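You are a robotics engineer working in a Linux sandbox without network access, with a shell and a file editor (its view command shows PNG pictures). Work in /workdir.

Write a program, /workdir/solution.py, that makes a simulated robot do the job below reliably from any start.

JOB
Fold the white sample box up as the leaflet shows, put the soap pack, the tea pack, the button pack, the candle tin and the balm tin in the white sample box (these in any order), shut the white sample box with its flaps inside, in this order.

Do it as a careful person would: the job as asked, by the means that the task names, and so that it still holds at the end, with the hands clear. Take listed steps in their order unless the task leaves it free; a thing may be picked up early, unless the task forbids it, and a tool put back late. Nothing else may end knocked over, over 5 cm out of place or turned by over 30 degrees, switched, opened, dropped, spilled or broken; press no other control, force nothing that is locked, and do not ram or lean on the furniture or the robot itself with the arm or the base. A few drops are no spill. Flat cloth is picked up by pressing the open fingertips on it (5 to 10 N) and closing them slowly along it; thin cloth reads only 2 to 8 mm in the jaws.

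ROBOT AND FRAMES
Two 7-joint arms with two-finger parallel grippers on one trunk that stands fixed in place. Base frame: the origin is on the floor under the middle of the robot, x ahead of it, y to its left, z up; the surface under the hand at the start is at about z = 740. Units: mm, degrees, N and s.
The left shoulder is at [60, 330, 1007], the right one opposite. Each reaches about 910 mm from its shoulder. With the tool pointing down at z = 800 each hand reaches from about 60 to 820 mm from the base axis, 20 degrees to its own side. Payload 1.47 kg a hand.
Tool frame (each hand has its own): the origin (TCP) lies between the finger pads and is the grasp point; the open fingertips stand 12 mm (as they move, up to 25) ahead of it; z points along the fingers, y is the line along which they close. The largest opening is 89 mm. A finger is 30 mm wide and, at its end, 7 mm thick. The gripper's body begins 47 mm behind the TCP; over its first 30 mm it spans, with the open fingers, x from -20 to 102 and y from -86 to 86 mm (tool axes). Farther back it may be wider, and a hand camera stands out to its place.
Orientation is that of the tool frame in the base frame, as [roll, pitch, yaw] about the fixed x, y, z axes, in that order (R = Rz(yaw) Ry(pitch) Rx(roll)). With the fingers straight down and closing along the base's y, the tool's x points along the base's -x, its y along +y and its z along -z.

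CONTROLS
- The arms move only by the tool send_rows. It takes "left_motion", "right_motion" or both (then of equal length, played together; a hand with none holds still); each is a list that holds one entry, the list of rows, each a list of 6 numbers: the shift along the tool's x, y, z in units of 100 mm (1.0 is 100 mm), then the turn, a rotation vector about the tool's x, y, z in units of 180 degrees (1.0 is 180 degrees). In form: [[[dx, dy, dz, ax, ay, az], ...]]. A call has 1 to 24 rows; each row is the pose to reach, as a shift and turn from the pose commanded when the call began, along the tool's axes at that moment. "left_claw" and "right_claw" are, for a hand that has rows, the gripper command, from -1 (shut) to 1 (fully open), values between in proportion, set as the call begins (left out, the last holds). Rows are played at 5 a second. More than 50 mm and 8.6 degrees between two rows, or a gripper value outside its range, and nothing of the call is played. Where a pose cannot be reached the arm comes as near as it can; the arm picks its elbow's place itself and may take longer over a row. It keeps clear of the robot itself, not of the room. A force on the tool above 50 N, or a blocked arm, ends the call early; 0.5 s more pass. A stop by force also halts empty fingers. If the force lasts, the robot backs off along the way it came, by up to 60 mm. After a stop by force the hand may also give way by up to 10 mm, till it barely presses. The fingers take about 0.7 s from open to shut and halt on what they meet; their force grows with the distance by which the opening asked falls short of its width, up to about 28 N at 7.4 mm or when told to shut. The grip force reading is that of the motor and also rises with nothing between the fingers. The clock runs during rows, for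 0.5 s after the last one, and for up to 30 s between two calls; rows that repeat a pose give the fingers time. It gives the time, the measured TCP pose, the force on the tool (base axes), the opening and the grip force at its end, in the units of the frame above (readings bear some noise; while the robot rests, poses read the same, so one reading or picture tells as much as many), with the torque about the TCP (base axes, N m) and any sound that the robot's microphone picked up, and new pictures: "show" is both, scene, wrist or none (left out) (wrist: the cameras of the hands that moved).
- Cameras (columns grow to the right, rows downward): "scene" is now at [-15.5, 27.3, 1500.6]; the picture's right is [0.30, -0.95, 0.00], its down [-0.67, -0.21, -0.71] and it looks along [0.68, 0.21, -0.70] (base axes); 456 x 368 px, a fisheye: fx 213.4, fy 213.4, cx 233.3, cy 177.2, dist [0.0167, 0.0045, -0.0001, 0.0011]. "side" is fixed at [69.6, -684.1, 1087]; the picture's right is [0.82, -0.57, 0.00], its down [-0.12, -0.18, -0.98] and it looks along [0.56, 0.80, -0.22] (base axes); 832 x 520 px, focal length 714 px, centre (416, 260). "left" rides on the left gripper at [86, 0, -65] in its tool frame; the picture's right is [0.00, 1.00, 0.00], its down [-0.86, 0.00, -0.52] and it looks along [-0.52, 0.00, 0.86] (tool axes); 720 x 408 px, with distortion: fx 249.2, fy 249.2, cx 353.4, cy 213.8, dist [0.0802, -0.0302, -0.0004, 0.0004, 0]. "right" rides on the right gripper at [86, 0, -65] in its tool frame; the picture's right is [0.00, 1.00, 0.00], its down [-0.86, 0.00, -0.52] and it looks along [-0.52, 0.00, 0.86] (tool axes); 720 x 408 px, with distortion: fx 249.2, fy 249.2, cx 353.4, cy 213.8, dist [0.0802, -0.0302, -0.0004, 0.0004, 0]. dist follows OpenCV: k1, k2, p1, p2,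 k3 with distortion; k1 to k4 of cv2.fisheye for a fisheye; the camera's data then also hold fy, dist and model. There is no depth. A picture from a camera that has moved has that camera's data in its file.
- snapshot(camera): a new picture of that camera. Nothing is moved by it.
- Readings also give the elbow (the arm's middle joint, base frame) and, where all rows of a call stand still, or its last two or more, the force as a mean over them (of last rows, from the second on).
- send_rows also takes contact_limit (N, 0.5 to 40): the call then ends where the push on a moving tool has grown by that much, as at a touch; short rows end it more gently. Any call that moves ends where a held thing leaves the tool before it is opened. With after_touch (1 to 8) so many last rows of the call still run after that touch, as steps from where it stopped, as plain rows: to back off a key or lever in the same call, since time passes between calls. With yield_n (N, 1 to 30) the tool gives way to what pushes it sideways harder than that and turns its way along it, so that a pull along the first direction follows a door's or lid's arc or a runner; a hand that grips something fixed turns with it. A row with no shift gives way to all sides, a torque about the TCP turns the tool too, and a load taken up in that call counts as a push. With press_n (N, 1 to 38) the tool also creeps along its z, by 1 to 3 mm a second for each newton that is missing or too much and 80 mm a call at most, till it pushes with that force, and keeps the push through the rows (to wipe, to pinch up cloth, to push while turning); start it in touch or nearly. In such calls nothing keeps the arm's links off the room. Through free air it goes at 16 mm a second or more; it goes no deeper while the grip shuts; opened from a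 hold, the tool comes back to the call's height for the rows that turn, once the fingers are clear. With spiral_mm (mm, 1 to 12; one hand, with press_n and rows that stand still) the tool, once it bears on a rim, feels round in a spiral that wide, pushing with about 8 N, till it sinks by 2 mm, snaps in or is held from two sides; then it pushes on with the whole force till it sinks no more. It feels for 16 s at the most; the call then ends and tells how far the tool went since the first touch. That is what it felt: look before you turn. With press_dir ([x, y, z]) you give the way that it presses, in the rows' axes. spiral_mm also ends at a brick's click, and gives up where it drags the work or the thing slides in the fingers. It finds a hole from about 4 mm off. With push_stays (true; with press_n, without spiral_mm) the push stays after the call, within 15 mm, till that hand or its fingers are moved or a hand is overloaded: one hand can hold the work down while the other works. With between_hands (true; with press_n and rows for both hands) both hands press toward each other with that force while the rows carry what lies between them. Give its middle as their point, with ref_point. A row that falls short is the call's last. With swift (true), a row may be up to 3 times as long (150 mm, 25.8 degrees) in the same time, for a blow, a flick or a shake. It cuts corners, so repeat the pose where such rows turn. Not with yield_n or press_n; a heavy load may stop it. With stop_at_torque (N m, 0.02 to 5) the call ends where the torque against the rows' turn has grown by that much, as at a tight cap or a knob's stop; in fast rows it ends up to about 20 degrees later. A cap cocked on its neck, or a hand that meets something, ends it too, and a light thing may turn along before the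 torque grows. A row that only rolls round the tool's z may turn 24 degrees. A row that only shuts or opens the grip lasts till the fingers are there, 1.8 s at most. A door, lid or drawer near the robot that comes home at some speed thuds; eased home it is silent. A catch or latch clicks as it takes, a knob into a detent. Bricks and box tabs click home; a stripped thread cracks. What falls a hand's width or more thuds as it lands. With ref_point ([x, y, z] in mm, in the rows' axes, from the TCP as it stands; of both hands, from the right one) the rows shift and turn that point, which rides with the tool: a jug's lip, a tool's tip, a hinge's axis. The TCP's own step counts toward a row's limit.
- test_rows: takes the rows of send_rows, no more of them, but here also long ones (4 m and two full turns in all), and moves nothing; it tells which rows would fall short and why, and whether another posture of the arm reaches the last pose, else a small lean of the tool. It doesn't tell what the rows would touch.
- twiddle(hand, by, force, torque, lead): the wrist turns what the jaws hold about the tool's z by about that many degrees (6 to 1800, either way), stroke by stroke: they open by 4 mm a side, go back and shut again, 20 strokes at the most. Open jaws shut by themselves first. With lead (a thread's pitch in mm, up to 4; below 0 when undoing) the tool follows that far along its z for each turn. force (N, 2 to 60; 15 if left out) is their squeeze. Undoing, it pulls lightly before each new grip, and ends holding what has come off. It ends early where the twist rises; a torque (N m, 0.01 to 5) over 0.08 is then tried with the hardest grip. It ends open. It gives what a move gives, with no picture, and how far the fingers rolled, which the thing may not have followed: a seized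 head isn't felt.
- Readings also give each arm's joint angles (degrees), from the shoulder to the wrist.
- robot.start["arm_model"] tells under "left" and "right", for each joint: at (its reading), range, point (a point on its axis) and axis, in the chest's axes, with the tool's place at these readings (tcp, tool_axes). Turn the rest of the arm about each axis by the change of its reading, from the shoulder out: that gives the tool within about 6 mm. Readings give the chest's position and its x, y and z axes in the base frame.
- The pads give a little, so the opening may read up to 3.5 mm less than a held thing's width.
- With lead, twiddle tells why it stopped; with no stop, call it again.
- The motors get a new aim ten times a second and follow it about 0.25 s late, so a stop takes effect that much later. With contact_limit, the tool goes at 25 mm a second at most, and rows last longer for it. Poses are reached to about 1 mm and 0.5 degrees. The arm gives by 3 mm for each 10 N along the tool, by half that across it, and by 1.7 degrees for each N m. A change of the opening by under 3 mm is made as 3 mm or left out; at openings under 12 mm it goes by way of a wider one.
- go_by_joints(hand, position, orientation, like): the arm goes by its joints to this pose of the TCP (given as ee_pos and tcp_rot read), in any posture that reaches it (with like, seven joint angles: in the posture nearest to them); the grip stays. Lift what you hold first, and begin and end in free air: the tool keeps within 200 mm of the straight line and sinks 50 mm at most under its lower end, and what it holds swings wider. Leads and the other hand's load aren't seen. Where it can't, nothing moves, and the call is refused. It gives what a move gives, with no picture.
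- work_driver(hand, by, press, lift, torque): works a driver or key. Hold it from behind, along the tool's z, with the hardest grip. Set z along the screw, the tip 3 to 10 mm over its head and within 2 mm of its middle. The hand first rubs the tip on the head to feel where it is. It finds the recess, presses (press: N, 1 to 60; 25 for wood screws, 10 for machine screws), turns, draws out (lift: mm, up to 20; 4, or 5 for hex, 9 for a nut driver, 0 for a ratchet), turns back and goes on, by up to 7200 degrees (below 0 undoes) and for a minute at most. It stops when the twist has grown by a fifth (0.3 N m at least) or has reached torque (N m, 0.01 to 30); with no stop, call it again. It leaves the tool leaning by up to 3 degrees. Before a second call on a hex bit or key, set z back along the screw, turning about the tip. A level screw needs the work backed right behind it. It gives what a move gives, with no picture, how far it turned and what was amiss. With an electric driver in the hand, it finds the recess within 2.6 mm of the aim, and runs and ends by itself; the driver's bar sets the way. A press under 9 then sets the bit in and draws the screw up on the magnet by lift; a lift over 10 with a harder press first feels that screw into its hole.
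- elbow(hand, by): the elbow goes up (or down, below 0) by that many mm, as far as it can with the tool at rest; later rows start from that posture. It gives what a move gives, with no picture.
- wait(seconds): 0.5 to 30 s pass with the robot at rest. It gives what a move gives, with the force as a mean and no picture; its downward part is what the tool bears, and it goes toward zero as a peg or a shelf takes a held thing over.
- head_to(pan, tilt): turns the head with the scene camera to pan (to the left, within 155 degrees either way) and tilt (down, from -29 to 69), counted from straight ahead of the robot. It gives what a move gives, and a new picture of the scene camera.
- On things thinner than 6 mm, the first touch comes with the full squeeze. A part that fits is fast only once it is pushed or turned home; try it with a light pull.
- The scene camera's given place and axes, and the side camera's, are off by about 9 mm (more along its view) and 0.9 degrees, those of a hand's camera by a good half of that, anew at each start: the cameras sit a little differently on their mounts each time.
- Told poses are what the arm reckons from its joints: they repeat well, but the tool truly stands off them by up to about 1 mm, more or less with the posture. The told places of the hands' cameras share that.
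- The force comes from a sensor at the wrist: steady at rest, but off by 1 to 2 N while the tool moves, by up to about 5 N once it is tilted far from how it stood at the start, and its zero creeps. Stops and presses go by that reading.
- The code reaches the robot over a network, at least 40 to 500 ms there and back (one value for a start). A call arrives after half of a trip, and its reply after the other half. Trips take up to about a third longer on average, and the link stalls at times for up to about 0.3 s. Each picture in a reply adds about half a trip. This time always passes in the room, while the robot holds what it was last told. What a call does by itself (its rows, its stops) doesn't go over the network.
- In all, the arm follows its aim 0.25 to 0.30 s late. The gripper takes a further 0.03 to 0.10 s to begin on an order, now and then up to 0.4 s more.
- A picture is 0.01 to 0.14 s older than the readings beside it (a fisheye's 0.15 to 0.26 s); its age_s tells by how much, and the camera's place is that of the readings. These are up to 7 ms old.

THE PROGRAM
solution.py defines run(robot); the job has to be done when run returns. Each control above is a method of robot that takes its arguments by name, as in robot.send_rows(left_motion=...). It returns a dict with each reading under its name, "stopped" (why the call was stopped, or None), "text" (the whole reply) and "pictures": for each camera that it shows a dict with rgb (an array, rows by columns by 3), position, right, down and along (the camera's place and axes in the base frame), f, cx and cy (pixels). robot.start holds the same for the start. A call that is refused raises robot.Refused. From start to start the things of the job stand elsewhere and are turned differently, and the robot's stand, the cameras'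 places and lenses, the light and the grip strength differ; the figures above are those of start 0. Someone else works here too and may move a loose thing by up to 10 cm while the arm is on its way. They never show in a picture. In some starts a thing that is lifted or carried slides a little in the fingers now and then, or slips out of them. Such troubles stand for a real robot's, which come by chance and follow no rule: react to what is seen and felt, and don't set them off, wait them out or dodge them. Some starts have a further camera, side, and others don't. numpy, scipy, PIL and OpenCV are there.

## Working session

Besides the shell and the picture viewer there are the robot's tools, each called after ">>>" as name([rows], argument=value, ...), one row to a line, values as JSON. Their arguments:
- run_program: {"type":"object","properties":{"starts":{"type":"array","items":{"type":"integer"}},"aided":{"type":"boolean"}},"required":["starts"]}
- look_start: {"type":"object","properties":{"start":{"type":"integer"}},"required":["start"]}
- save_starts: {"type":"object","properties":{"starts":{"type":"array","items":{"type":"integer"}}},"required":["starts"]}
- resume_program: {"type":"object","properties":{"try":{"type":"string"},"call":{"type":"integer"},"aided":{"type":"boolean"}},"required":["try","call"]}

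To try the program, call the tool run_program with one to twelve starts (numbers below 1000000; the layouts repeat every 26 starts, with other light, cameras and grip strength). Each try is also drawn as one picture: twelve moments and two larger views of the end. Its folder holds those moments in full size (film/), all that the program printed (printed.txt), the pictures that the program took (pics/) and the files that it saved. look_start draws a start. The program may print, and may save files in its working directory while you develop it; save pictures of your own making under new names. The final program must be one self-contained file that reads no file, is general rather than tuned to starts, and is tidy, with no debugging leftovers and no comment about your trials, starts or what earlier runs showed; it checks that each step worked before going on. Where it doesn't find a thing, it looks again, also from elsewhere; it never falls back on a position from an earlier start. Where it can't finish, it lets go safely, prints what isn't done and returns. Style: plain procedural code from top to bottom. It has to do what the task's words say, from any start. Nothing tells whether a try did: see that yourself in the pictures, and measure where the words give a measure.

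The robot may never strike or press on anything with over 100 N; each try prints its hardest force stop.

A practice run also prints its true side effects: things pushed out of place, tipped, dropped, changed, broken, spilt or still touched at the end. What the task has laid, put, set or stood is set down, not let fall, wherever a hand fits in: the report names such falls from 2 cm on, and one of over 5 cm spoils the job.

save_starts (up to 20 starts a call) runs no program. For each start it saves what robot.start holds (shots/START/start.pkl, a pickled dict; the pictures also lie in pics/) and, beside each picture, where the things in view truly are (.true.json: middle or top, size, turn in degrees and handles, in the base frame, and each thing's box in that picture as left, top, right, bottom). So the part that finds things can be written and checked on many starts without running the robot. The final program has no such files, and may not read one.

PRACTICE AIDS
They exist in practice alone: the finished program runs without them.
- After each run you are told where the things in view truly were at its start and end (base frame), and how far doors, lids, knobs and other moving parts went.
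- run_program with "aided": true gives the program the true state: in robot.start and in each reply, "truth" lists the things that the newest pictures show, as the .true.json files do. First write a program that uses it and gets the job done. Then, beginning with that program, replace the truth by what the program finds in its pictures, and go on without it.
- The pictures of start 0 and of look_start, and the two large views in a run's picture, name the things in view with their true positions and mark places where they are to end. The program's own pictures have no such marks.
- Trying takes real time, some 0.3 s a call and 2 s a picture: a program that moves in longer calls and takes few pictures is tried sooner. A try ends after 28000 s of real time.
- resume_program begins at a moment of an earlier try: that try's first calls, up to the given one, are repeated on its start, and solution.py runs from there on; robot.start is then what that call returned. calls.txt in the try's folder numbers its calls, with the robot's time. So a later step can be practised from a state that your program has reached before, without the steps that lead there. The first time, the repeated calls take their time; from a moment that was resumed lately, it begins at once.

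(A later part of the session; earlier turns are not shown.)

>>> run_program(starts=[4,5,10,17,18,19,21,22], aided=true)

```text
start 4: the program ran to its end; ended at 1170 s after 519 calls; force stops 0; side effects: none; picture: runs/056_start4/film.png
truly, at the start (base frame, mm): white sample box middle [613.0, 259.0, 741.0], turned -2.0 degrees; soap pack middle [567.0, -116.0, 749.0], turned -28.0 degrees; white sample box inside top [613.0, 260.0, 743.0], turned -2.0 degrees; tea pack middle [455.0, -172.0, 749.0], turned 81.0 degrees; button pack middle [583.0, -210.0, 748.0], turned -110.0 degrees; candle tin middle [657.0, -116.0, 749.0], turned 23.0 degrees; balm tin middle [656.0, -7.0, 749.0], turned 13.0 degrees; white sample box left front ear middle [497.0, 159.0, 741.0], turned to -0.0 degrees (shut 90.0, open 0.0); white sample box left side middle [500.0, 262.0, 741.0], turned to -0.0 degrees (shut 90.0, open 0.0); white sample box left back ear middle [503.0, 364.0, 741.0], turned to 0.0 degrees (shut 90.0, open 0.0); white sample box front wall middle [610.0, 156.0, 741.0], turned to -0.0 degrees (shut 90.0, open 0.0); white sample box wall top middle [609.0, 126.0, 741.0], turned to -0.0 degrees (shut 90.0, open 0.0); white sample box inner wall middle [608.0, 96.0, 741.0], turned to -0.0 degrees (shut 90.0, open 0.0); white sample box back wall middle [616.0, 362.0, 741.0], turned to -0.0 degrees (shut 90.0, open 0.0); white sample box left lid wing middle [516.0, 466.0, 741.0], turned to 0.0 degrees (shut 90.0, open 0.0)
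truly, at the end (base frame, mm): white sample box middle [466.0, -139.0, 741.0], turned -7.0 degrees; soap pack middle [409.0, -155.0, 752.0], turned -97.0 degrees; white sample box inside top [466.0, -138.0, 743.0], turned -7.0 degrees; tea pack middle [518.0, -168.0, 752.0], turned 83.0 degrees; button pack middle [461.0, -161.0, 751.0], turned 173.0 degrees; candle tin middle [437.0, -99.0, 752.0], turned -8.0 degrees; balm tin middle [503.0, -107.0, 752.0], turned -23.0 degrees; white sample box wall top middle [457.0, -212.0, 795.0], turned to 90.1 degrees (shut 90.0, open 0.0); white sample box right front ear middle [513.0, -219.0, 768.0], turned to 89.6 degrees (shut 90.0, open 0.0); white sample box lid flap middle [458.0, -204.0, 776.0], turned to 88.3 degrees (shut 90.0, open 0.0); white sample box front wall middle [456.0, -216.0, 768.0], turned to 89.5 degrees (shut 90.0, open 0.0); white sample box inner wall middle [457.0, -208.0, 768.0], turned to 89.1 degrees (shut 90.0, open 0.0); white sample box lid middle [467.0, -132.0, 796.0], turned to 91.2 degrees (shut 90.0, open 0.0); white sample box right lid wing middle [548.0, -146.0, 776.0], turned to 88.3 degrees (shut 90.0, open 0.0); white sample box right side middle [552.0, -150.0, 768.0], turned to 89.5 degrees (shut 90.0, open 0.0); white sample box left front ear middle [400.0, -205.0, 768.0], turned to 89.6 degrees (shut 90.0, open 0.0)
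truly, parts that move: white sample box left front ear turns from 90 (shut) to 0 (open) degrees: -0 at the start, -29.3 to 148.5 on the way, 89.6 at the end; white sample box left side turns from 90 (shut) to 0 (open) degrees: -0 at the start, -0 to 147.2 on the way, 89.4 at the end; white sample box left back ear turns from 90 (shut) to 0 (open) degrees: 0 at the start, -29.3 to 153 on the way, 89.9 at the end; white sample box front wall turns from 90 (shut) to 0 (open) degrees: -0 at the start, -0 to 90.5 on the way, 89.5 at the end; white sample box wall top turns from 90 (shut) to 0 (open) degrees: -0 at the start, -0 to 97.3 on the way, 90.1 at the end; white sample box inner wall turns from 90 (shut) to 0 (open) degrees: -0 at the start, -0 to 109.2 on the way, 89.1 at the end; white sample box back wall turns from 90 (shut) to 0 (open) degrees: -0 at the start, -0.2 to 90.5 on the way, 87.5 at the end; white sample box left lid wing turns from 90 (shut) to 0 (open) degrees: 0 at the start, 0 to 150.3 on the way, 89.6 at the end
Trouble: the left hand cannot get where it has to @284
The box is folded, packed and shut. @519

start 5: the program ran to its end; ended at 776 s after 390 calls; force stops 0; side effects: none; picture: runs/056_start5/film.png
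truly, at the start (base frame, mm): white sample box middle [531.0, 154.0, 741.0], turned 108.0 degrees; soap pack middle [646.0, -57.0, 749.0], turned -172.0 degrees; white sample box inside top [530.0, 153.0, 743.0], turned 108.0 degrees; tea pack middle [596.0, -143.0, 749.0], turned 158.0 degrees; button pack middle [511.0, -82.0, 748.0], turned -158.0 degrees; candle tin middle [501.0, -165.0, 749.0], turned -128.0 degrees; balm tin middle [681.0, -164.0, 749.0], turned 131.0 degrees; white sample box back wall middle [433.0, 121.0, 741.0], turned to -0.0 degrees (shut 90.0, open 0.0); white sample box left side middle [567.0, 46.0, 741.0], turned to -0.0 degrees (shut 90.0, open 0.0); white sample box right side middle [496.0, 261.0, 741.0], turned to -0.0 degrees (shut 90.0, open 0.0); white sample box left back ear middle [470.0, 14.0, 741.0], turned to 0.0 degrees (shut 90.0, open 0.0); white sample box right back ear middle [398.0, 229.0, 741.0], turned to 0.0 degrees (shut 90.0, open 0.0); white sample box front wall middle [629.0, 186.0, 741.0], turned to -0.0 degrees (shut 90.0, open 0.0); white sample box lid middle [340.0, 91.0, 741.0], turned to 0.0 degrees (shut 90.0, open 0.0); white sample box wall top middle [658.0, 196.0, 741.0], turned to -0.0 degrees (shut 90.0, open 0.0); white sample box left front ear middle [664.0, 79.0, 741.0], turned to -0.0 degrees (shut 90.0, open 0.0)
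truly, at the end (base frame, mm): white sample box middle [440.0, 162.0, 742.0], turned -5.0 degrees; soap pack middle [563.0, -396.0, 749.0], turned 155.0 degrees; white sample box inside top [440.0, 164.0, 743.0], turned -5.0 degrees; tea pack middle [463.0, -295.0, 749.0], turned 144.0 degrees; button pack middle [563.0, -299.0, 748.0], turned 174.0 degrees; candle tin middle [683.0, -301.0, 749.0], turned -161.0 degrees; balm tin middle [683.0, -399.0, 749.0], turned 109.0 degrees; white sample box inner wall middle [427.0, 1.0, 752.0], turned to 5.1 degrees (shut 90.0, open 0.0); white sample box right back ear middle [505.0, 231.0, 770.0], turned to 87.8 degrees (shut 90.0, open 0.0); white sample box lid middle [457.0, 363.0, 742.0], turned to -0.0 degrees (shut 90.0, open 0.0); white sample box left back ear middle [388.0, 240.0, 769.0], turned to 89.6 degrees (shut 90.0, open 0.0); white sample box back wall middle [449.0, 265.0, 742.0], turned to -0.0 degrees (shut 90.0, open 0.0); white sample box wall top middle [429.0, 29.0, 743.0], turned to 12.3 degrees (shut 90.0, open 0.0); white sample box right lid wing middle [559.0, 357.0, 742.0], turned to 0.0 degrees (shut 90.0, open 0.0); white sample box left lid wing middle [355.0, 374.0, 742.0], turned to 0.1 degrees (shut 90.0, open 0.0); white sample box right front ear middle [493.0, 83.0, 770.0], turned to 87.2 degrees (shut 90.0, open 0.0)
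truly, parts that move: white sample box back wall turns from 90 (shut) to 0 (open) degrees: -0 at the start, -0 to 1.9 on the way, -0 at the end; white sample box left side turns from 90 (shut) to 0 (open) degrees: -0 at the start, -0 to 148.3 on the way, 88.4 at the end; white sample box right side turns from 90 (shut) to 0 (open) degrees: -0 at the start, -0 to 145.7 on the way, 86.8 at the end; white sample box left back ear turns from 90 (shut) to 0 (open) degrees: 0 at the start, -34.2 to 153.5 on the way, 89.6 at the end; white sample box right back ear turns from 90 (shut) to 0 (open) degrees: 0 at the start, -26.4 to 151.3 on the way, 87.8 at the end; white sample box front wall turns from 90 (shut) to 0 (open) degrees: -0 at the start, -0.1 to 10.8 on the way, 0.6 at the end; white sample box lid turns from 90 (shut) to 0 (open) degrees: 0 at the start, 0 to 0.8 on the way, -0 at the end; white sample box wall top turns from 90 (shut) to 0 (open) degrees: -0 at the start, -0 to 24.6 on the way, 12.3 at the end
Trouble: the left hand cannot get where it has to @144
Trouble: the front wall would not roll over and lock @334
Trouble: the front wall would not roll over and lock @386
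Not done: rolling the front wall over the ears, making room for the lid, folding the lid's wings and flap, raising the back wall, packing the five things, shutting the box @390

start 10: the program ran to its end; ended at 986 s after 504 calls; force stops 0; side effects: none; picture: runs/056_start10/film.png
truly, at the start (base frame, mm): white sample box middle [628.0, 168.0, 741.0], turned 2.0 degrees; soap pack middle [575.0, -106.0, 749.0], turned -172.0 degrees; white sample box inside top [627.0, 170.0, 743.0], turned 2.0 degrees; tea pack middle [785.0, -136.0, 749.0], turned 125.0 degrees; button pack middle [669.0, -118.0, 748.0], turned 119.0 degrees; candle tin middle [871.0, -163.0, 749.0], turned -139.0 degrees; balm tin middle [611.0, -195.0, 749.0], turned 92.0 degrees; white sample box left side middle [514.0, 164.0, 741.0], turned to -0.0 degrees (shut 90.0, open 0.0); white sample box left front ear middle [519.0, 62.0, 741.0], turned to -0.0 degrees (shut 90.0, open 0.0); white sample box left back ear middle [511.0, 266.0, 741.0], turned to 0.0 degrees (shut 90.0, open 0.0); white sample box front wall middle [632.0, 65.0, 741.0], turned to -0.0 degrees (shut 90.0, open 0.0); white sample box wall top middle [633.0, 35.0, 741.0], turned to -0.0 degrees (shut 90.0, open 0.0); white sample box back wall middle [624.0, 272.0, 741.0], turned to -0.0 degrees (shut 90.0, open 0.0); white sample box inner wall middle [634.0, 6.0, 741.0], turned to -0.0 degrees (shut 90.0, open 0.0); white sample box left lid wing middle [518.0, 369.0, 741.0], turned to 0.0 degrees (shut 90.0, open 0.0); white sample box lid middle [620.0, 370.0, 741.0], turned to 0.0 degrees (shut 90.0, open 0.0)
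truly, at the end (base frame, mm): white sample box middle [470.0, -137.0, 741.0], turned -6.0 degrees; soap pack middle [413.0, -152.0, 752.0], turned 83.0 degrees; white sample box inside top [471.0, -135.0, 743.0], turned -6.0 degrees; tea pack middle [519.0, -166.0, 752.0], turned 84.0 degrees; button pack middle [465.0, -159.0, 751.0], turned 174.0 degrees; candle tin middle [440.0, -98.0, 752.0], turned -154.0 degrees; balm tin middle [506.0, -104.0, 752.0], turned 71.0 degrees; white sample box wall top middle [463.0, -210.0, 795.0], turned to 90.3 degrees (shut 90.0, open 0.0); white sample box right front ear middle [520.0, -216.0, 768.0], turned to 89.6 degrees (shut 90.0, open 0.0); white sample box lid flap middle [464.0, -202.0, 775.0], turned to 88.2 degrees (shut 90.0, open 0.0); white sample box front wall middle [462.0, -213.0, 768.0], turned to 89.5 degrees (shut 90.0, open 0.0); white sample box inner wall middle [463.0, -206.0, 768.0], turned to 88.9 degrees (shut 90.0, open 0.0); white sample box lid middle [471.0, -130.0, 796.0], turned to 91.4 degrees (shut 90.0, open 0.0); white sample box left front ear middle [406.0, -204.0, 768.0], turned to 89.6 degrees (shut 90.0, open 0.0); white sample box right lid wing middle [553.0, -142.0, 776.0], turned to 88.7 degrees (shut 90.0, open 0.0); white sample box right side middle [557.0, -146.0, 768.0], turned to 89.5 degrees (shut 90.0, open 0.0)
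truly, parts that move: white sample box left side turns from 90 (shut) to 0 (open) degrees: -0 at the start, -0 to 146.8 on the way, 89.5 at the end; white sample box left front ear turns from 90 (shut) to 0 (open) degrees: -0 at the start, -27.9 to 150.4 on the way, 89.6 at the end; white sample box left back ear turns from 90 (shut) to 0 (open) degrees: 0 at the start, -27.9 to 151.8 on the way, 90 at the end; white sample box front wall turns from 90 (shut) to 0 (open) degrees: -0 at the start, -0 to 90.5 on the way, 89.5 at the end; white sample box wall top turns from 90 (shut) to 0 (open) degrees: -0 at the start, -0 to 97.9 on the way, 90.3 at the end; white sample box back wall turns from 90 (shut) to 0 (open) degrees: -0 at the start, -0.2 to 90.5 on the way, 87.5 at the end; white sample box inner wall turns from 90 (shut) to 0 (open) degrees: -0 at the start, -0 to 109.5 on the way, 88.9 at the end; white sample box left lid wing turns from 90 (shut) to 0 (open) degrees: 0 at the start, 0 to 149.9 on the way, 89.3 at the end
Trouble: the left hand cannot get where it has to @285
The box is folded, packed and shut. @504

start 17: the program ran to its end; ended at 668 s after 343 calls; force stops 0; side effects: none; picture: runs/056_start17/film.png
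truly, at the start (base frame, mm): white sample box middle [512.0, 49.0, 741.0], turned 124.0 degrees; soap pack middle [468.0, -284.0, 749.0], turned -82.0 degrees; white sample box inside top [511.0, 48.0, 743.0], turned 124.0 degrees; tea pack middle [658.0, -243.0, 749.0], turned -82.0 degrees; button pack middle [744.0, -45.0, 748.0], turned -98.0 degrees; candle tin middle [620.0, -132.0, 749.0], turned -68.0 degrees; balm tin middle [538.0, -200.0, 749.0], turned -10.0 degrees; white sample box left lid wing middle [400.0, -150.0, 741.0], turned to 0.0 degrees (shut 90.0, open 0.0); white sample box left back ear middle [491.0, -102.0, 741.0], turned to 0.0 degrees (shut 90.0, open 0.0); white sample box right back ear middle [364.0, 85.0, 741.0], turned to 0.0 degrees (shut 90.0, open 0.0); white sample box right side middle [449.0, 143.0, 741.0], turned to -0.0 degrees (shut 90.0, open 0.0); white sample box right lid wing middle [285.0, 19.0, 741.0], turned to 0.0 degrees (shut 90.0, open 0.0); white sample box back wall middle [427.0, -9.0, 741.0], turned to -0.0 degrees (shut 90.0, open 0.0); white sample box left side middle [576.0, -45.0, 741.0], turned to -0.0 degrees (shut 90.0, open 0.0); white sample box right front ear middle [534.0, 200.0, 741.0], turned to -0.0 degrees (shut 90.0, open 0.0); white sample box lid middle [345.0, -64.0, 741.0], turned to 0.0 degrees (shut 90.0, open 0.0)
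truly, at the end (base frame, mm): white sample box middle [441.0, 170.0, 742.0], turned -1.0 degrees; soap pack middle [468.0, -284.0, 749.0], turned -82.0 degrees; white sample box inside top [441.0, 171.0, 743.0], turned -1.0 degrees; tea pack middle [690.0, -292.0, 749.0], turned -85.0 degrees; button pack middle [568.0, -403.0, 748.0], turned -128.0 degrees; candle tin middle [684.0, -399.0, 749.0], turned -94.0 degrees; balm tin middle [564.0, -300.0, 749.0], turned -21.0 degrees; white sample box right back ear middle [501.0, 243.0, 770.0], turned to 87.4 degrees (shut 90.0, open 0.0); white sample box inner wall middle [438.0, 8.0, 750.0], turned to 13.0 degrees (shut 90.0, open 0.0); white sample box lid middle [445.0, 371.0, 742.0], turned to -0.0 degrees (shut 90.0, open 0.0); white sample box left back ear middle [384.0, 244.0, 769.0], turned to 89.4 degrees (shut 90.0, open 0.0); white sample box back wall middle [443.0, 273.0, 742.0], turned to 0.0 degrees (shut 90.0, open 0.0); white sample box wall top middle [438.0, 36.0, 742.0], turned to 3.4 degrees (shut 90.0, open 0.0); white sample box right lid wing middle [547.0, 372.0, 742.0], turned to 0.1 degrees (shut 90.0, open 0.0); white sample box left lid wing middle [343.0, 376.0, 742.0], turned to 0.1 degrees (shut 90.0, open 0.0); white sample box right front ear middle [498.0, 93.0, 770.0], turned to 85.5 degrees (shut 90.0, open 0.0)
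truly, parts that move: white sample box left lid wing turns from 90 (shut) to 0 (open) degrees: 0 at the start, 0 to 0.2 on the way, 0.1 at the end; white sample box left back ear turns from 90 (shut) to 0 (open) degrees: 0 at the start, -27.9 to 153.9 on the way, 89.4 at the end; white sample box right back ear turns from 90 (shut) to 0 (open) degrees: 0 at the start, -25.7 to 150.3 on the way, 87.4 at the end; white sample box right side turns from 90 (shut) to 0 (open) degrees: -0 at the start, -0 to 145.5 on the way, 86.5 at the end; white sample box right lid wing turns from 90 (shut) to 0 (open) degrees: 0 at the start, 0 to 0.2 on the way, 0.1 at the end; white sample box back wall turns from 90 (shut) to 0 (open) degrees: -0 at the start, -0 to 2.4 on the way, 0 at the end; white sample box left side turns from 90 (shut) to 0 (open) degrees: -0 at the start, -0 to 146.9 on the way, 87.6 at the end; white sample box right front ear turns from 90 (shut) to 0 (open) degrees: -0 at the start, -25.8 to 147.8 on the way, 85.5 at the end
Trouble: the front wall would not roll over and lock @287
Trouble: the front wall would not roll over and lock @339
Not done: rolling the front wall over the ears, making room for the lid, folding the lid's wings and flap, raising the back wall, packing the five things, shutting the box @343

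start 18: the program ran to its end; ended at 681 s after 310 calls; force stops 0; side effects: none; picture: runs/056_start18/film.png
truly, at the start (base frame, mm): white sample box middle [491.0, 38.0, 741.0], turned -40.0 degrees; soap pack middle [433.0, -183.0, 749.0], turned -141.0 degrees; white sample box inside top [492.0, 39.0, 743.0], turned -40.0 degrees; tea pack middle [479.0, -310.0, 749.0], turned -139.0 degrees; button pack middle [763.0, -80.0, 748.0], turned -161.0 degrees; candle tin middle [593.0, -217.0, 749.0], turned 36.0 degrees; balm tin middle [681.0, -173.0, 749.0], turned 55.0 degrees; white sample box left side middle [404.0, 111.0, 741.0], turned to -0.0 degrees (shut 90.0, open 0.0); white sample box left back ear middle [470.0, 189.0, 741.0], turned to 0.0 degrees (shut 90.0, open 0.0); white sample box back wall middle [557.0, 117.0, 741.0], turned to -0.0 degrees (shut 90.0, open 0.0); white sample box left front ear middle [338.0, 32.0, 741.0], turned to -0.0 degrees (shut 90.0, open 0.0); white sample box front wall middle [424.0, -41.0, 741.0], turned to -0.0 degrees (shut 90.0, open 0.0); white sample box wall top middle [405.0, -64.0, 741.0], turned to -0.0 degrees (shut 90.0, open 0.0); white sample box right side middle [577.0, -35.0, 741.0], turned to -0.0 degrees (shut 90.0, open 0.0); white sample box left lid wing middle [544.0, 260.0, 741.0], turned to 0.0 degrees (shut 90.0, open 0.0); white sample box lid middle [620.0, 192.0, 741.0], turned to 0.0 degrees (shut 90.0, open 0.0)
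truly, at the end (base frame, mm): white sample box middle [451.0, 177.0, 742.0], turned 0.0 degrees; soap pack middle [567.0, -400.0, 749.0], turned -171.0 degrees; white sample box inside top [451.0, 179.0, 743.0], turned 0.0 degrees; tea pack middle [479.0, -310.0, 749.0], turned -139.0 degrees; button pack middle [398.0, -399.0, 748.0], turned 169.0 degrees; candle tin middle [685.0, -301.0, 749.0], turned 26.0 degrees; balm tin middle [686.0, -400.0, 749.0], turned 32.0 degrees; white sample box inner wall middle [450.0, 16.0, 750.0], turned to 12.4 degrees (shut 90.0, open 0.0); white sample box right back ear middle [510.0, 252.0, 770.0], turned to 86.7 degrees (shut 90.0, open 0.0); white sample box lid middle [451.0, 378.0, 741.0], turned to 0.0 degrees (shut 90.0, open 0.0); white sample box left back ear middle [392.0, 251.0, 769.0], turned to 88.8 degrees (shut 90.0, open 0.0); white sample box back wall middle [451.0, 280.0, 742.0], turned to -0.1 degrees (shut 90.0, open 0.0); white sample box wall top middle [450.0, 44.0, 742.0], turned to 4.5 degrees (shut 90.0, open 0.0); white sample box right lid wing middle [554.0, 381.0, 742.0], turned to 0.1 degrees (shut 90.0, open 0.0); white sample box left lid wing middle [349.0, 382.0, 742.0], turned to 0.1 degrees (shut 90.0, open 0.0); white sample box lid flap middle [452.0, 472.0, 742.0], turned to 0.1 degrees (shut 90.0, open 0.0)
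truly, parts that move: white sample box left side turns from 90 (shut) to 0 (open) degrees: -0 at the start, -0 to 146.6 on the way, 87.4 at the end; white sample box left back ear turns from 90 (shut) to 0 (open) degrees: 0 at the start, -27.9 to 152.4 on the way, 88.8 at the end; white sample box back wall turns from 90 (shut) to 0 (open) degrees: -0 at the start, -0.1 to 2.5 on the way, -0.1 at the end; white sample box left front ear turns from 90 (shut) to 0 (open) degrees: -0 at the start, -27.9 to 150.2 on the way, 87.2 at the end; white sample box front wall turns from 90 (shut) to 0 (open) degrees: -0 at the start, -0 to 12 on the way, 0.5 at the end; white sample box wall top turns from 90 (shut) to 0 (open) degrees: -0 at the start, -0 to 12.4 on the way, 4.5 at the end; white sample box right side turns from 90 (shut) to 0 (open) degrees: -0 at the start, -0 to 145.4 on the way, 86.5 at the end; white sample box left lid wing turns from 90 (shut) to 0 (open) degrees: 0 at the start, 0 to 0.1 on the way, 0.1 at the end
Trouble: the front wall would not roll over and lock @254
Trouble: the front wall would not roll over and lock @306
Not done: rolling the front wall over the ears, making room for the lid, folding the lid's wings and flap, raising the back wall, packing the five things, shutting the box @310

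start 19: the program ran to its end; ended at 730 s after 352 calls; force stops 0; side effects: none; picture: runs/056_start19/film.png
truly, at the start (base frame, mm): white sample box middle [512.0, 206.0, 741.0], turned 79.0 degrees; soap pack middle [614.0, -22.0, 749.0], turned 106.0 degrees; white sample box inside top [510.0, 206.0, 743.0], turned 79.0 degrees; tea pack middle [721.0, -146.0, 749.0], turned -15.0 degrees; button pack middle [856.0, -35.0, 748.0], turned -15.0 degrees; candle tin middle [710.0, 9.0, 749.0], turned -138.0 degrees; balm tin middle [511.0, -23.0, 749.0], turned -115.0 degrees; white sample box back wall middle [411.0, 226.0, 741.0], turned to -0.0 degrees (shut 90.0, open 0.0); white sample box right side middle [534.0, 317.0, 741.0], turned to -0.0 degrees (shut 90.0, open 0.0); white sample box left side middle [490.0, 95.0, 741.0], turned to -0.0 degrees (shut 90.0, open 0.0); white sample box front wall middle [613.0, 186.0, 741.0], turned to -0.0 degrees (shut 90.0, open 0.0); white sample box right back ear middle [433.0, 337.0, 741.0], turned to 0.0 degrees (shut 90.0, open 0.0); white sample box left back ear middle [389.0, 115.0, 741.0], turned to 0.0 degrees (shut 90.0, open 0.0); white sample box wall top middle [642.0, 180.0, 741.0], turned to -0.0 degrees (shut 90.0, open 0.0); white sample box right front ear middle [634.0, 297.0, 741.0], turned to -0.0 degrees (shut 90.0, open 0.0); white sample box left front ear middle [590.0, 75.0, 741.0], turned to -0.0 degrees (shut 90.0, open 0.0)
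truly, at the end (base frame, mm): white sample box middle [438.0, 174.0, 742.0], turned -2.0 degrees; soap pack middle [570.0, -301.0, 749.0], turned 91.0 degrees; white sample box inside top [438.0, 176.0, 743.0], turned -2.0 degrees; tea pack middle [690.0, -399.0, 749.0], turned -36.0 degrees; button pack middle [468.0, -300.0, 748.0], turned -32.0 degrees; candle tin middle [569.0, -400.0, 749.0], turned -173.0 degrees; balm tin middle [688.0, -300.0, 749.0], turned -146.0 degrees; white sample box right back ear middle [500.0, 246.0, 770.0], turned to 87.8 degrees (shut 90.0, open 0.0); white sample box lid middle [446.0, 375.0, 741.0], turned to 0.0 degrees (shut 90.0, open 0.0); white sample box inner wall middle [431.0, 12.0, 749.0], turned to 10.9 degrees (shut 90.0, open 0.0); white sample box left back ear middle [383.0, 250.0, 769.0], turned to 88.2 degrees (shut 90.0, open 0.0); white sample box back wall middle [442.0, 277.0, 742.0], turned to -0.1 degrees (shut 90.0, open 0.0); white sample box wall top middle [432.0, 41.0, 742.0], turned to 3.4 degrees (shut 90.0, open 0.0); white sample box right lid wing middle [549.0, 374.0, 742.0], turned to 0.0 degrees (shut 90.0, open 0.0); white sample box left lid wing middle [344.0, 383.0, 742.0], turned to 0.2 degrees (shut 90.0, open 0.0); white sample box right front ear middle [493.0, 97.0, 770.0], turned to 87.4 degrees (shut 90.0, open 0.0)
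truly, parts that move: white sample box back wall turns from 90 (shut) to 0 (open) degrees: -0 at the start, -0.1 to 2.7 on the way, -0.1 at the end; white sample box right side turns from 90 (shut) to 0 (open) degrees: -0 at the start, -0 to 145.7 on the way, 86.7 at the end; white sample box left side turns from 90 (shut) to 0 (open) degrees: -0 at the start, -0 to 146.7 on the way, 87.5 at the end; white sample box front wall turns from 90 (shut) to 0 (open) degrees: -0 at the start, -0.1 to 13 on the way, 0.3 at the end; white sample box right back ear turns from 90 (shut) to 0 (open) degrees: 0 at the start, -26.2 to 151 on the way, 87.8 at the end; white sample box left back ear turns from 90 (shut) to 0 (open) degrees: 0 at the start, -27.9 to 152 on the way, 88.2 at the end; white sample box wall top turns from 90 (shut) to 0 (open) degrees: -0 at the start, -0 to 12.5 on the way, 3.4 at the end; white sample box right front ear turns from 90 (shut) to 0 (open) degrees: -0 at the start, -26.3 to 150.1 on the way, 87.4 at the end
Trouble: the front wall would not roll over and lock @296
Trouble: the front wall would not roll over and lock @348
Not done: rolling the front wall over the ears, making room for the lid, folding the lid's wings and flap, raising the back wall, packing the five things, shutting the box @352

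start 21: the program ran to its end; ended at 602 s after 332 calls; force stops 0; side effects: none; picture: runs/056_start21/film.png
truly, at the start (base frame, mm): white sample box middle [454.0, 133.0, 741.0], turned 20.0 degrees; soap pack middle [844.0, -119.0, 749.0], turned -5.0 degrees; white sample box inside top [453.0, 135.0, 743.0], turned 20.0 degrees; tea pack middle [633.0, -15.0, 749.0], turned -52.0 degrees; button pack middle [807.0, 49.0, 748.0], turned 71.0 degrees; candle tin middle [589.0, -104.0, 749.0], turned 157.0 degrees; balm tin middle [720.0, 42.0, 749.0], turned -170.0 degrees; white sample box inner wall middle [510.0, -19.0, 741.0], turned to -0.0 degrees (shut 90.0, open 0.0); white sample box left front ear middle [384.0, -2.0, 741.0], turned to -0.0 degrees (shut 90.0, open 0.0); white sample box back wall middle [418.0, 230.0, 741.0], turned to -0.0 degrees (shut 90.0, open 0.0); white sample box wall top middle [500.0, 9.0, 741.0], turned to -0.0 degrees (shut 90.0, open 0.0); white sample box front wall middle [490.0, 37.0, 741.0], turned to -0.0 degrees (shut 90.0, open 0.0); white sample box left back ear middle [312.0, 190.0, 741.0], turned to 0.0 degrees (shut 90.0, open 0.0); white sample box left side middle [348.0, 94.0, 741.0], turned to -0.0 degrees (shut 90.0, open 0.0); white sample box right back ear middle [524.0, 269.0, 741.0], turned to 0.0 degrees (shut 90.0, open 0.0); white sample box right side middle [560.0, 173.0, 741.0], turned to -0.0 degrees (shut 90.0, open 0.0)
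truly, at the end (base frame, mm): white sample box middle [438.0, 178.0, 742.0], turned -2.0 degrees; soap pack middle [573.0, -400.0, 749.0], turned -27.0 degrees; white sample box inside top [439.0, 180.0, 743.0], turned -2.0 degrees; tea pack middle [691.0, -403.0, 749.0], turned -87.0 degrees; button pack middle [471.0, -299.0, 748.0], turned 37.0 degrees; candle tin middle [693.0, -299.0, 749.0], turned 136.0 degrees; balm tin middle [572.0, -299.0, 749.0], turned 163.0 degrees; white sample box right back ear middle [500.0, 251.0, 770.0], turned to 87.4 degrees (shut 90.0, open 0.0); white sample box inner wall middle [433.0, 17.0, 750.0], turned to 13.6 degrees (shut 90.0, open 0.0); white sample box lid middle [445.0, 379.0, 742.0], turned to 0.0 degrees (shut 90.0, open 0.0); white sample box left back ear middle [382.0, 253.0, 769.0], turned to 89.6 degrees (shut 90.0, open 0.0); white sample box back wall middle [442.0, 281.0, 742.0], turned to -0.0 degrees (shut 90.0, open 0.0); white sample box wall top middle [434.0, 45.0, 742.0], turned to 3.2 degrees (shut 90.0, open 0.0); white sample box right lid wing middle [547.0, 379.0, 742.0], turned to 0.0 degrees (shut 90.0, open 0.0); white sample box left lid wing middle [343.0, 386.0, 742.0], turned to 0.1 degrees (shut 90.0, open 0.0); white sample box right front ear middle [495.0, 101.0, 770.0], turned to 86.0 degrees (shut 90.0, open 0.0)
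truly, parts that move: white sample box inner wall turns from 90 (shut) to 0 (open) degrees: -0 at the start, -0 to 26 on the way, 13.6 at the end; white sample box left front ear turns from 90 (shut) to 0 (open) degrees: -0 at the start, -27.9 to 152.2 on the way, 88.4 at the end; white sample box back wall turns from 90 (shut) to 0 (open) degrees: -0 at the start, -0 to 2.5 on the way, -0 at the end; white sample box wall top turns from 90 (shut) to 0 (open) degrees: -0 at the start, -0 to 11.1 on the way, 3.2 at the end; white sample box front wall turns from 90 (shut) to 0 (open) degrees: -0 at the start, -0.1 to 11.1 on the way, 0.5 at the end; white sample box left back ear turns from 90 (shut) to 0 (open) degrees: 0 at the start, -27.9 to 154.4 on the way, 89.6 at the end; white sample box left side turns from 90 (shut) to 0 (open) degrees: -0 at the start, -0 to 146.9 on the way, 87.5 at the end; white sample box right back ear turns from 90 (shut) to 0 (open) degrees: 0 at the start, -23 to 150.5 on the way, 87.4 at the end
Trouble: the front wall would not roll over and lock @276
Trouble: the front wall would not roll over and lock @328
Not done: rolling the front wall over the ears, making room for the lid, folding the lid's wings and flap, raising the back wall, packing the five things, shutting the box @332

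start 22: the program ran to its end; ended at 1056 s after 504 calls; force stops 0; side effects: sample box flap is still touched; picture: runs/056_start22/film.png
truly, at the start (base frame, mm): white sample box middle [576.0, 212.0, 742.0], turned -20.0 degrees; soap pack middle [505.0, -79.0, 749.0], turned 52.0 degrees; white sample box inside top [576.0, 214.0, 743.0], turned -20.0 degrees; tea pack middle [462.0, -229.0, 749.0], turned 2.0 degrees; button pack middle [590.0, -180.0, 748.0], turned -13.0 degrees; candle tin middle [677.0, -170.0, 749.0], turned -35.0 degrees; balm tin middle [630.0, -75.0, 749.0], turned 88.0 degrees; white sample box left side middle [469.0, 250.0, 742.0], turned to 0.0 degrees (shut 90.0, open 0.0); white sample box left front ear middle [435.0, 154.0, 741.0], turned to 0.0 degrees (shut 90.0, open 0.0); white sample box front wall middle [541.0, 115.0, 741.0], turned to 0.0 degrees (shut 90.0, open 0.0); white sample box wall top middle [531.0, 87.0, 741.0], turned to 0.0 degrees (shut 90.0, open 0.0); white sample box left back ear middle [504.0, 347.0, 742.0], turned to 0.0 degrees (shut 90.0, open 0.0); white sample box inner wall middle [521.0, 59.0, 741.0], turned to 0.0 degrees (shut 90.0, open 0.0); white sample box back wall middle [611.0, 309.0, 741.0], turned to -0.0 degrees (shut 90.0, open 0.0); white sample box right side middle [682.0, 174.0, 742.0], turned to 0.0 degrees (shut 90.0, open 0.0); white sample box right front ear middle [648.0, 78.0, 741.0], turned to -0.0 degrees (shut 90.0, open 0.0)
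truly, at the end (base frame, mm): white sample box middle [465.0, -185.0, 741.0], turned -1.0 degrees; soap pack middle [409.0, -206.0, 752.0], turned -91.0 degrees; white sample box inside top [465.0, -183.0, 743.0], turned -1.0 degrees; tea pack middle [517.0, -207.0, 752.0], turned -91.0 degrees; button pack middle [461.0, -206.0, 751.0], turned 0.0 degrees; candle tin middle [434.0, -149.0, 752.0], turned -41.0 degrees; balm tin middle [500.0, -148.0, 752.0], turned 60.0 degrees; white sample box lid flap middle [466.0, -107.0, 935.0], turned to 84.6 degrees (shut 90.0, open 0.0); white sample box lid middle [466.0, -85.0, 861.0], turned to 24.4 degrees (shut 90.0, open 0.0); white sample box right lid wing middle [548.0, -106.0, 865.0], turned to 89.2 degrees (shut 90.0, open 0.0); white sample box left lid wing middle [380.0, -104.0, 865.0], turned to 79.6 degrees (shut 90.0, open 0.0); white sample box wall top middle [465.0, -258.0, 795.0], turned to 89.8 degrees (shut 90.0, open 0.0); white sample box inner wall middle [465.0, -254.0, 768.0], turned to 89.4 degrees (shut 90.0, open 0.0); white sample box front wall middle [465.0, -261.0, 768.0], turned to 89.5 degrees (shut 90.0, open 0.0); white sample box right front ear middle [522.0, -258.0, 768.0], turned to 89.6 degrees (shut 90.0, open 0.0); white sample box left front ear middle [407.0, -257.0, 768.0], turned to 89.6 degrees (shut 90.0, open 0.0)
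truly, parts that move: white sample box left side turns from 90 (shut) to 0 (open) degrees: 0 at the start, 0 to 148.2 on the way, 89.2 at the end; white sample box left front ear turns from 90 (shut) to 0 (open) degrees: 0 at the start, -33.9 to 151.6 on the way, 89.6 at the end; white sample box front wall turns from 90 (shut) to 0 (open) degrees: 0 at the start, 0 to 90.5 on the way, 89.5 at the end; white sample box wall top turns from 90 (shut) to 0 (open) degrees: 0 at the start, 0 to 97.6 on the way, 89.8 at the end; white sample box left back ear turns from 90 (shut) to 0 (open) degrees: 0 at the start, -33.9 to 153.8 on the way, 90.7 at the end; white sample box inner wall turns from 90 (shut) to 0 (open) degrees: 0 at the start, 0 to 109.3 on the way, 89.4 at the end; white sample box back wall turns from 90 (shut) to 0 (open) degrees: -0 at the start, -0.6 to 90.5 on the way, 90.5 at the end; white sample box right side turns from 90 (shut) to 0 (open) degrees: 0 at the start, 0 to 145.3 on the way, 89.2 at the end
Trouble: a wing of the lid does not go in @482
Trouble: a wing of the lid does not go in @500
Not done: shutting the box @504
```

```bash
cd /workdir; ls runs | tail -20; wc -l src/*.py; cat src/a_head.py
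```

```text
047_start2
048_start2
049_start2
050_start2
051_start2
052_start0
052_start12
052_start20
052_start24
053_start20
054_start20
055_start24
056_start10
056_start17
056_start18
056_start19
056_start21
056_start22
056_start4
056_start5
  111 src/a_head.py
  270 src/b_see.py
   17 src/build.py
  231 src/c_move.py
  226 src/d_things.py
  417 src/e_fold.py
  203 src/f_pack.py
   73 src/z_dev.py
 1548 total
"""Fold the sample box, pack the five things into it and shut it.

Units are mm, degrees and N. The box frame has its origin on the table under the middle of the box's
floor, +y toward the lid and +z up.
"""
import cv2
import numpy as np
from scipy.optimize import least_squares
from scipy.spatial.transform import Rotation

L, R = 'left', 'right'
UP = np.array([0.0, 0.0, 1.0])
CARD = 2.6
BASE = (0, 0, 0)

# Points of the shut fingertips in the tool frame: the middle, the edge away from the camera, the edge under it.
TIP, TOE, HEEL = (0, 0, 24.6), (-15, 0, 24.6), (15, 0, 24.6)

# The things to pack: length, width, height; colour as log(red/green), log(blue/green) less the table's;
# place in the box and the way that the thing's length lies there.
THINGS = {
    'soap pack': dict(size=(62, 40, 18), tint=(0.58, 0.19), place=(-37, -23), lies=90),
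    'tea pack': dict(size=(56, 44, 18), tint=(-0.27, -0.24), place=(35, -23), lies=90),
    'button pack': dict(size=(50, 36, 17), tint=(-0.20, 0.56), place=(-1, -22), lies=0),
    'candle tin': dict(size=(45, 45, 18), tint=(0.45, -0.80), place=(-33, 37), lies=90),
    'balm tin': dict(size=(45, 45, 18), tint=(1.10, 0.05), place=(33, 37), lies=90),
}
CARD_TINT = (0.24, 0.10)


def both_sides(points):
    return points + [(-x, y) for x, y in reversed(points)]


# The panels as they lie flat: parent, a point of the hinge, the way the panel leads from it, outline.
PANELS = {
    'floor': (None, (0, 0), 0, both_sides([(86.5, -76.5), (86.5, 76.5)])),
    'front': ('floor', (0, -76.5), -90, both_sides([(87, -129.7), (87, -76.5)])),
    'rim': ('front', (0, -129.7), -90, both_sides([(84, -136.4), (84, -129.7)])),
    'inner': ('rim', (0, -136.4), -90, both_sides([(81, -186), (84, -136.4)])),
    'back': ('floor', (0, 76.5), 90, both_sides([(87, 76.5), (87, 129.6)])),
    'lid': ('back', (0, 129.6), 90, both_sides([(83, 129.6), (83, 272.7)])),
    'flap': ('lid', (0, 272.7), 90, both_sides([(78, 272.7), (66, 319)])),
}
for sx in (-1, 1):
    PANELS['side', sx] = ('floor', (86.5 * sx, 0), 90 - 90 * sx,
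                          [(x * sx, y) for x, y in ((86.5, -73.2), (139.8, -73.2), (139.8, 73.2), (86.5, 73.2))])
    PANELS['wing', sx] = ('lid', (82 * sx, 215), 90 - 90 * sx,
                          [(x * sx, y) for x, y in ((82, 134.5), (100, 143.5), (114, 160), (127.8, 186),
                                                    (127.8, 249.5), (82, 267.5))])
    for sy in (-1, 1):
        PANELS['ear', sx, sy] = (('side', sx), (113 * sx, 73.2 * sy), 90 * sy,
                                 [(x * sx, y * sy + 0.5) for x, y in ((89, 73.2), (138, 73.2), (138, 113),
                                                                      (128, 133), (89, 133))])
    PANELS['tab', sx] = ('inner', (0, -186), -90,
                         [(x * sx, y) for x, y in ((30, -186), (66, -186), (64, -189), (32, -189))])

# The flat blank's corners, and the middle of its weight.
FLAT = np.array([(x, y, 0) for panel in PANELS.values() for x, y in panel[3]])
BALANCE = np.array([0.0, 60.0, 0.0])

S = {}


class Trouble(Exception):
    """A step could not be done."""


# ---------------------------------------------------------------- geometry

def about(axis, degrees):
    axis = np.array(axis, float)
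    return Rotation.from_rotvec(axis / np.linalg.norm(axis) * np.radians(degrees)).as_matrix()


def toward(heading):
    return np.array([np.cos(np.radians(heading)), np.sin(np.radians(heading)), 0.0])


def wrapped(degrees, period=360):
    return (degrees + period / 2) % period - period / 2


def placed(points, where):
    """Points given in the frame of a thing that stands at where = (x, y, yaw), in the base frame."""
    return np.asarray(points, float) @ about(UP, where[2]).T + [where[0], where[1], S['table']]


def in_box_frame(points):
    return (np.asarray(points, float) - placed([0, 0, 0], S['box'])) @ about(UP, S['box'][2])


def in_tray(points):
    return np.all(np.abs(in_box_frame(points)[..., :2]) < [86, 76], axis=-1) & bool(S['firm'])


def panel_frames(folds):
    """For each panel the turn and shift that take it from lying flat to its place in the box frame."""
    frames = {}
    for name, (parent, hinge, out, _) in PANELS.items():
        turn, shift = frames.get(parent, (np.eye(3), np.zeros(3)))
        fold = about(np.cross(toward(out), UP), folds.get(name, 0))
        hinge = np.array([*hinge, CARD / 2])
        frames[name] = turn @ fold, shift + turn @ (hinge - fold @ hinge)
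    return frames


def panel_corners(name, frames, height=CARD / 2):
    turn, shift = frames[name]
    return np.array([(x, y, height) for x, y in PANELS[name][3]]) @ turn.T + shift
```

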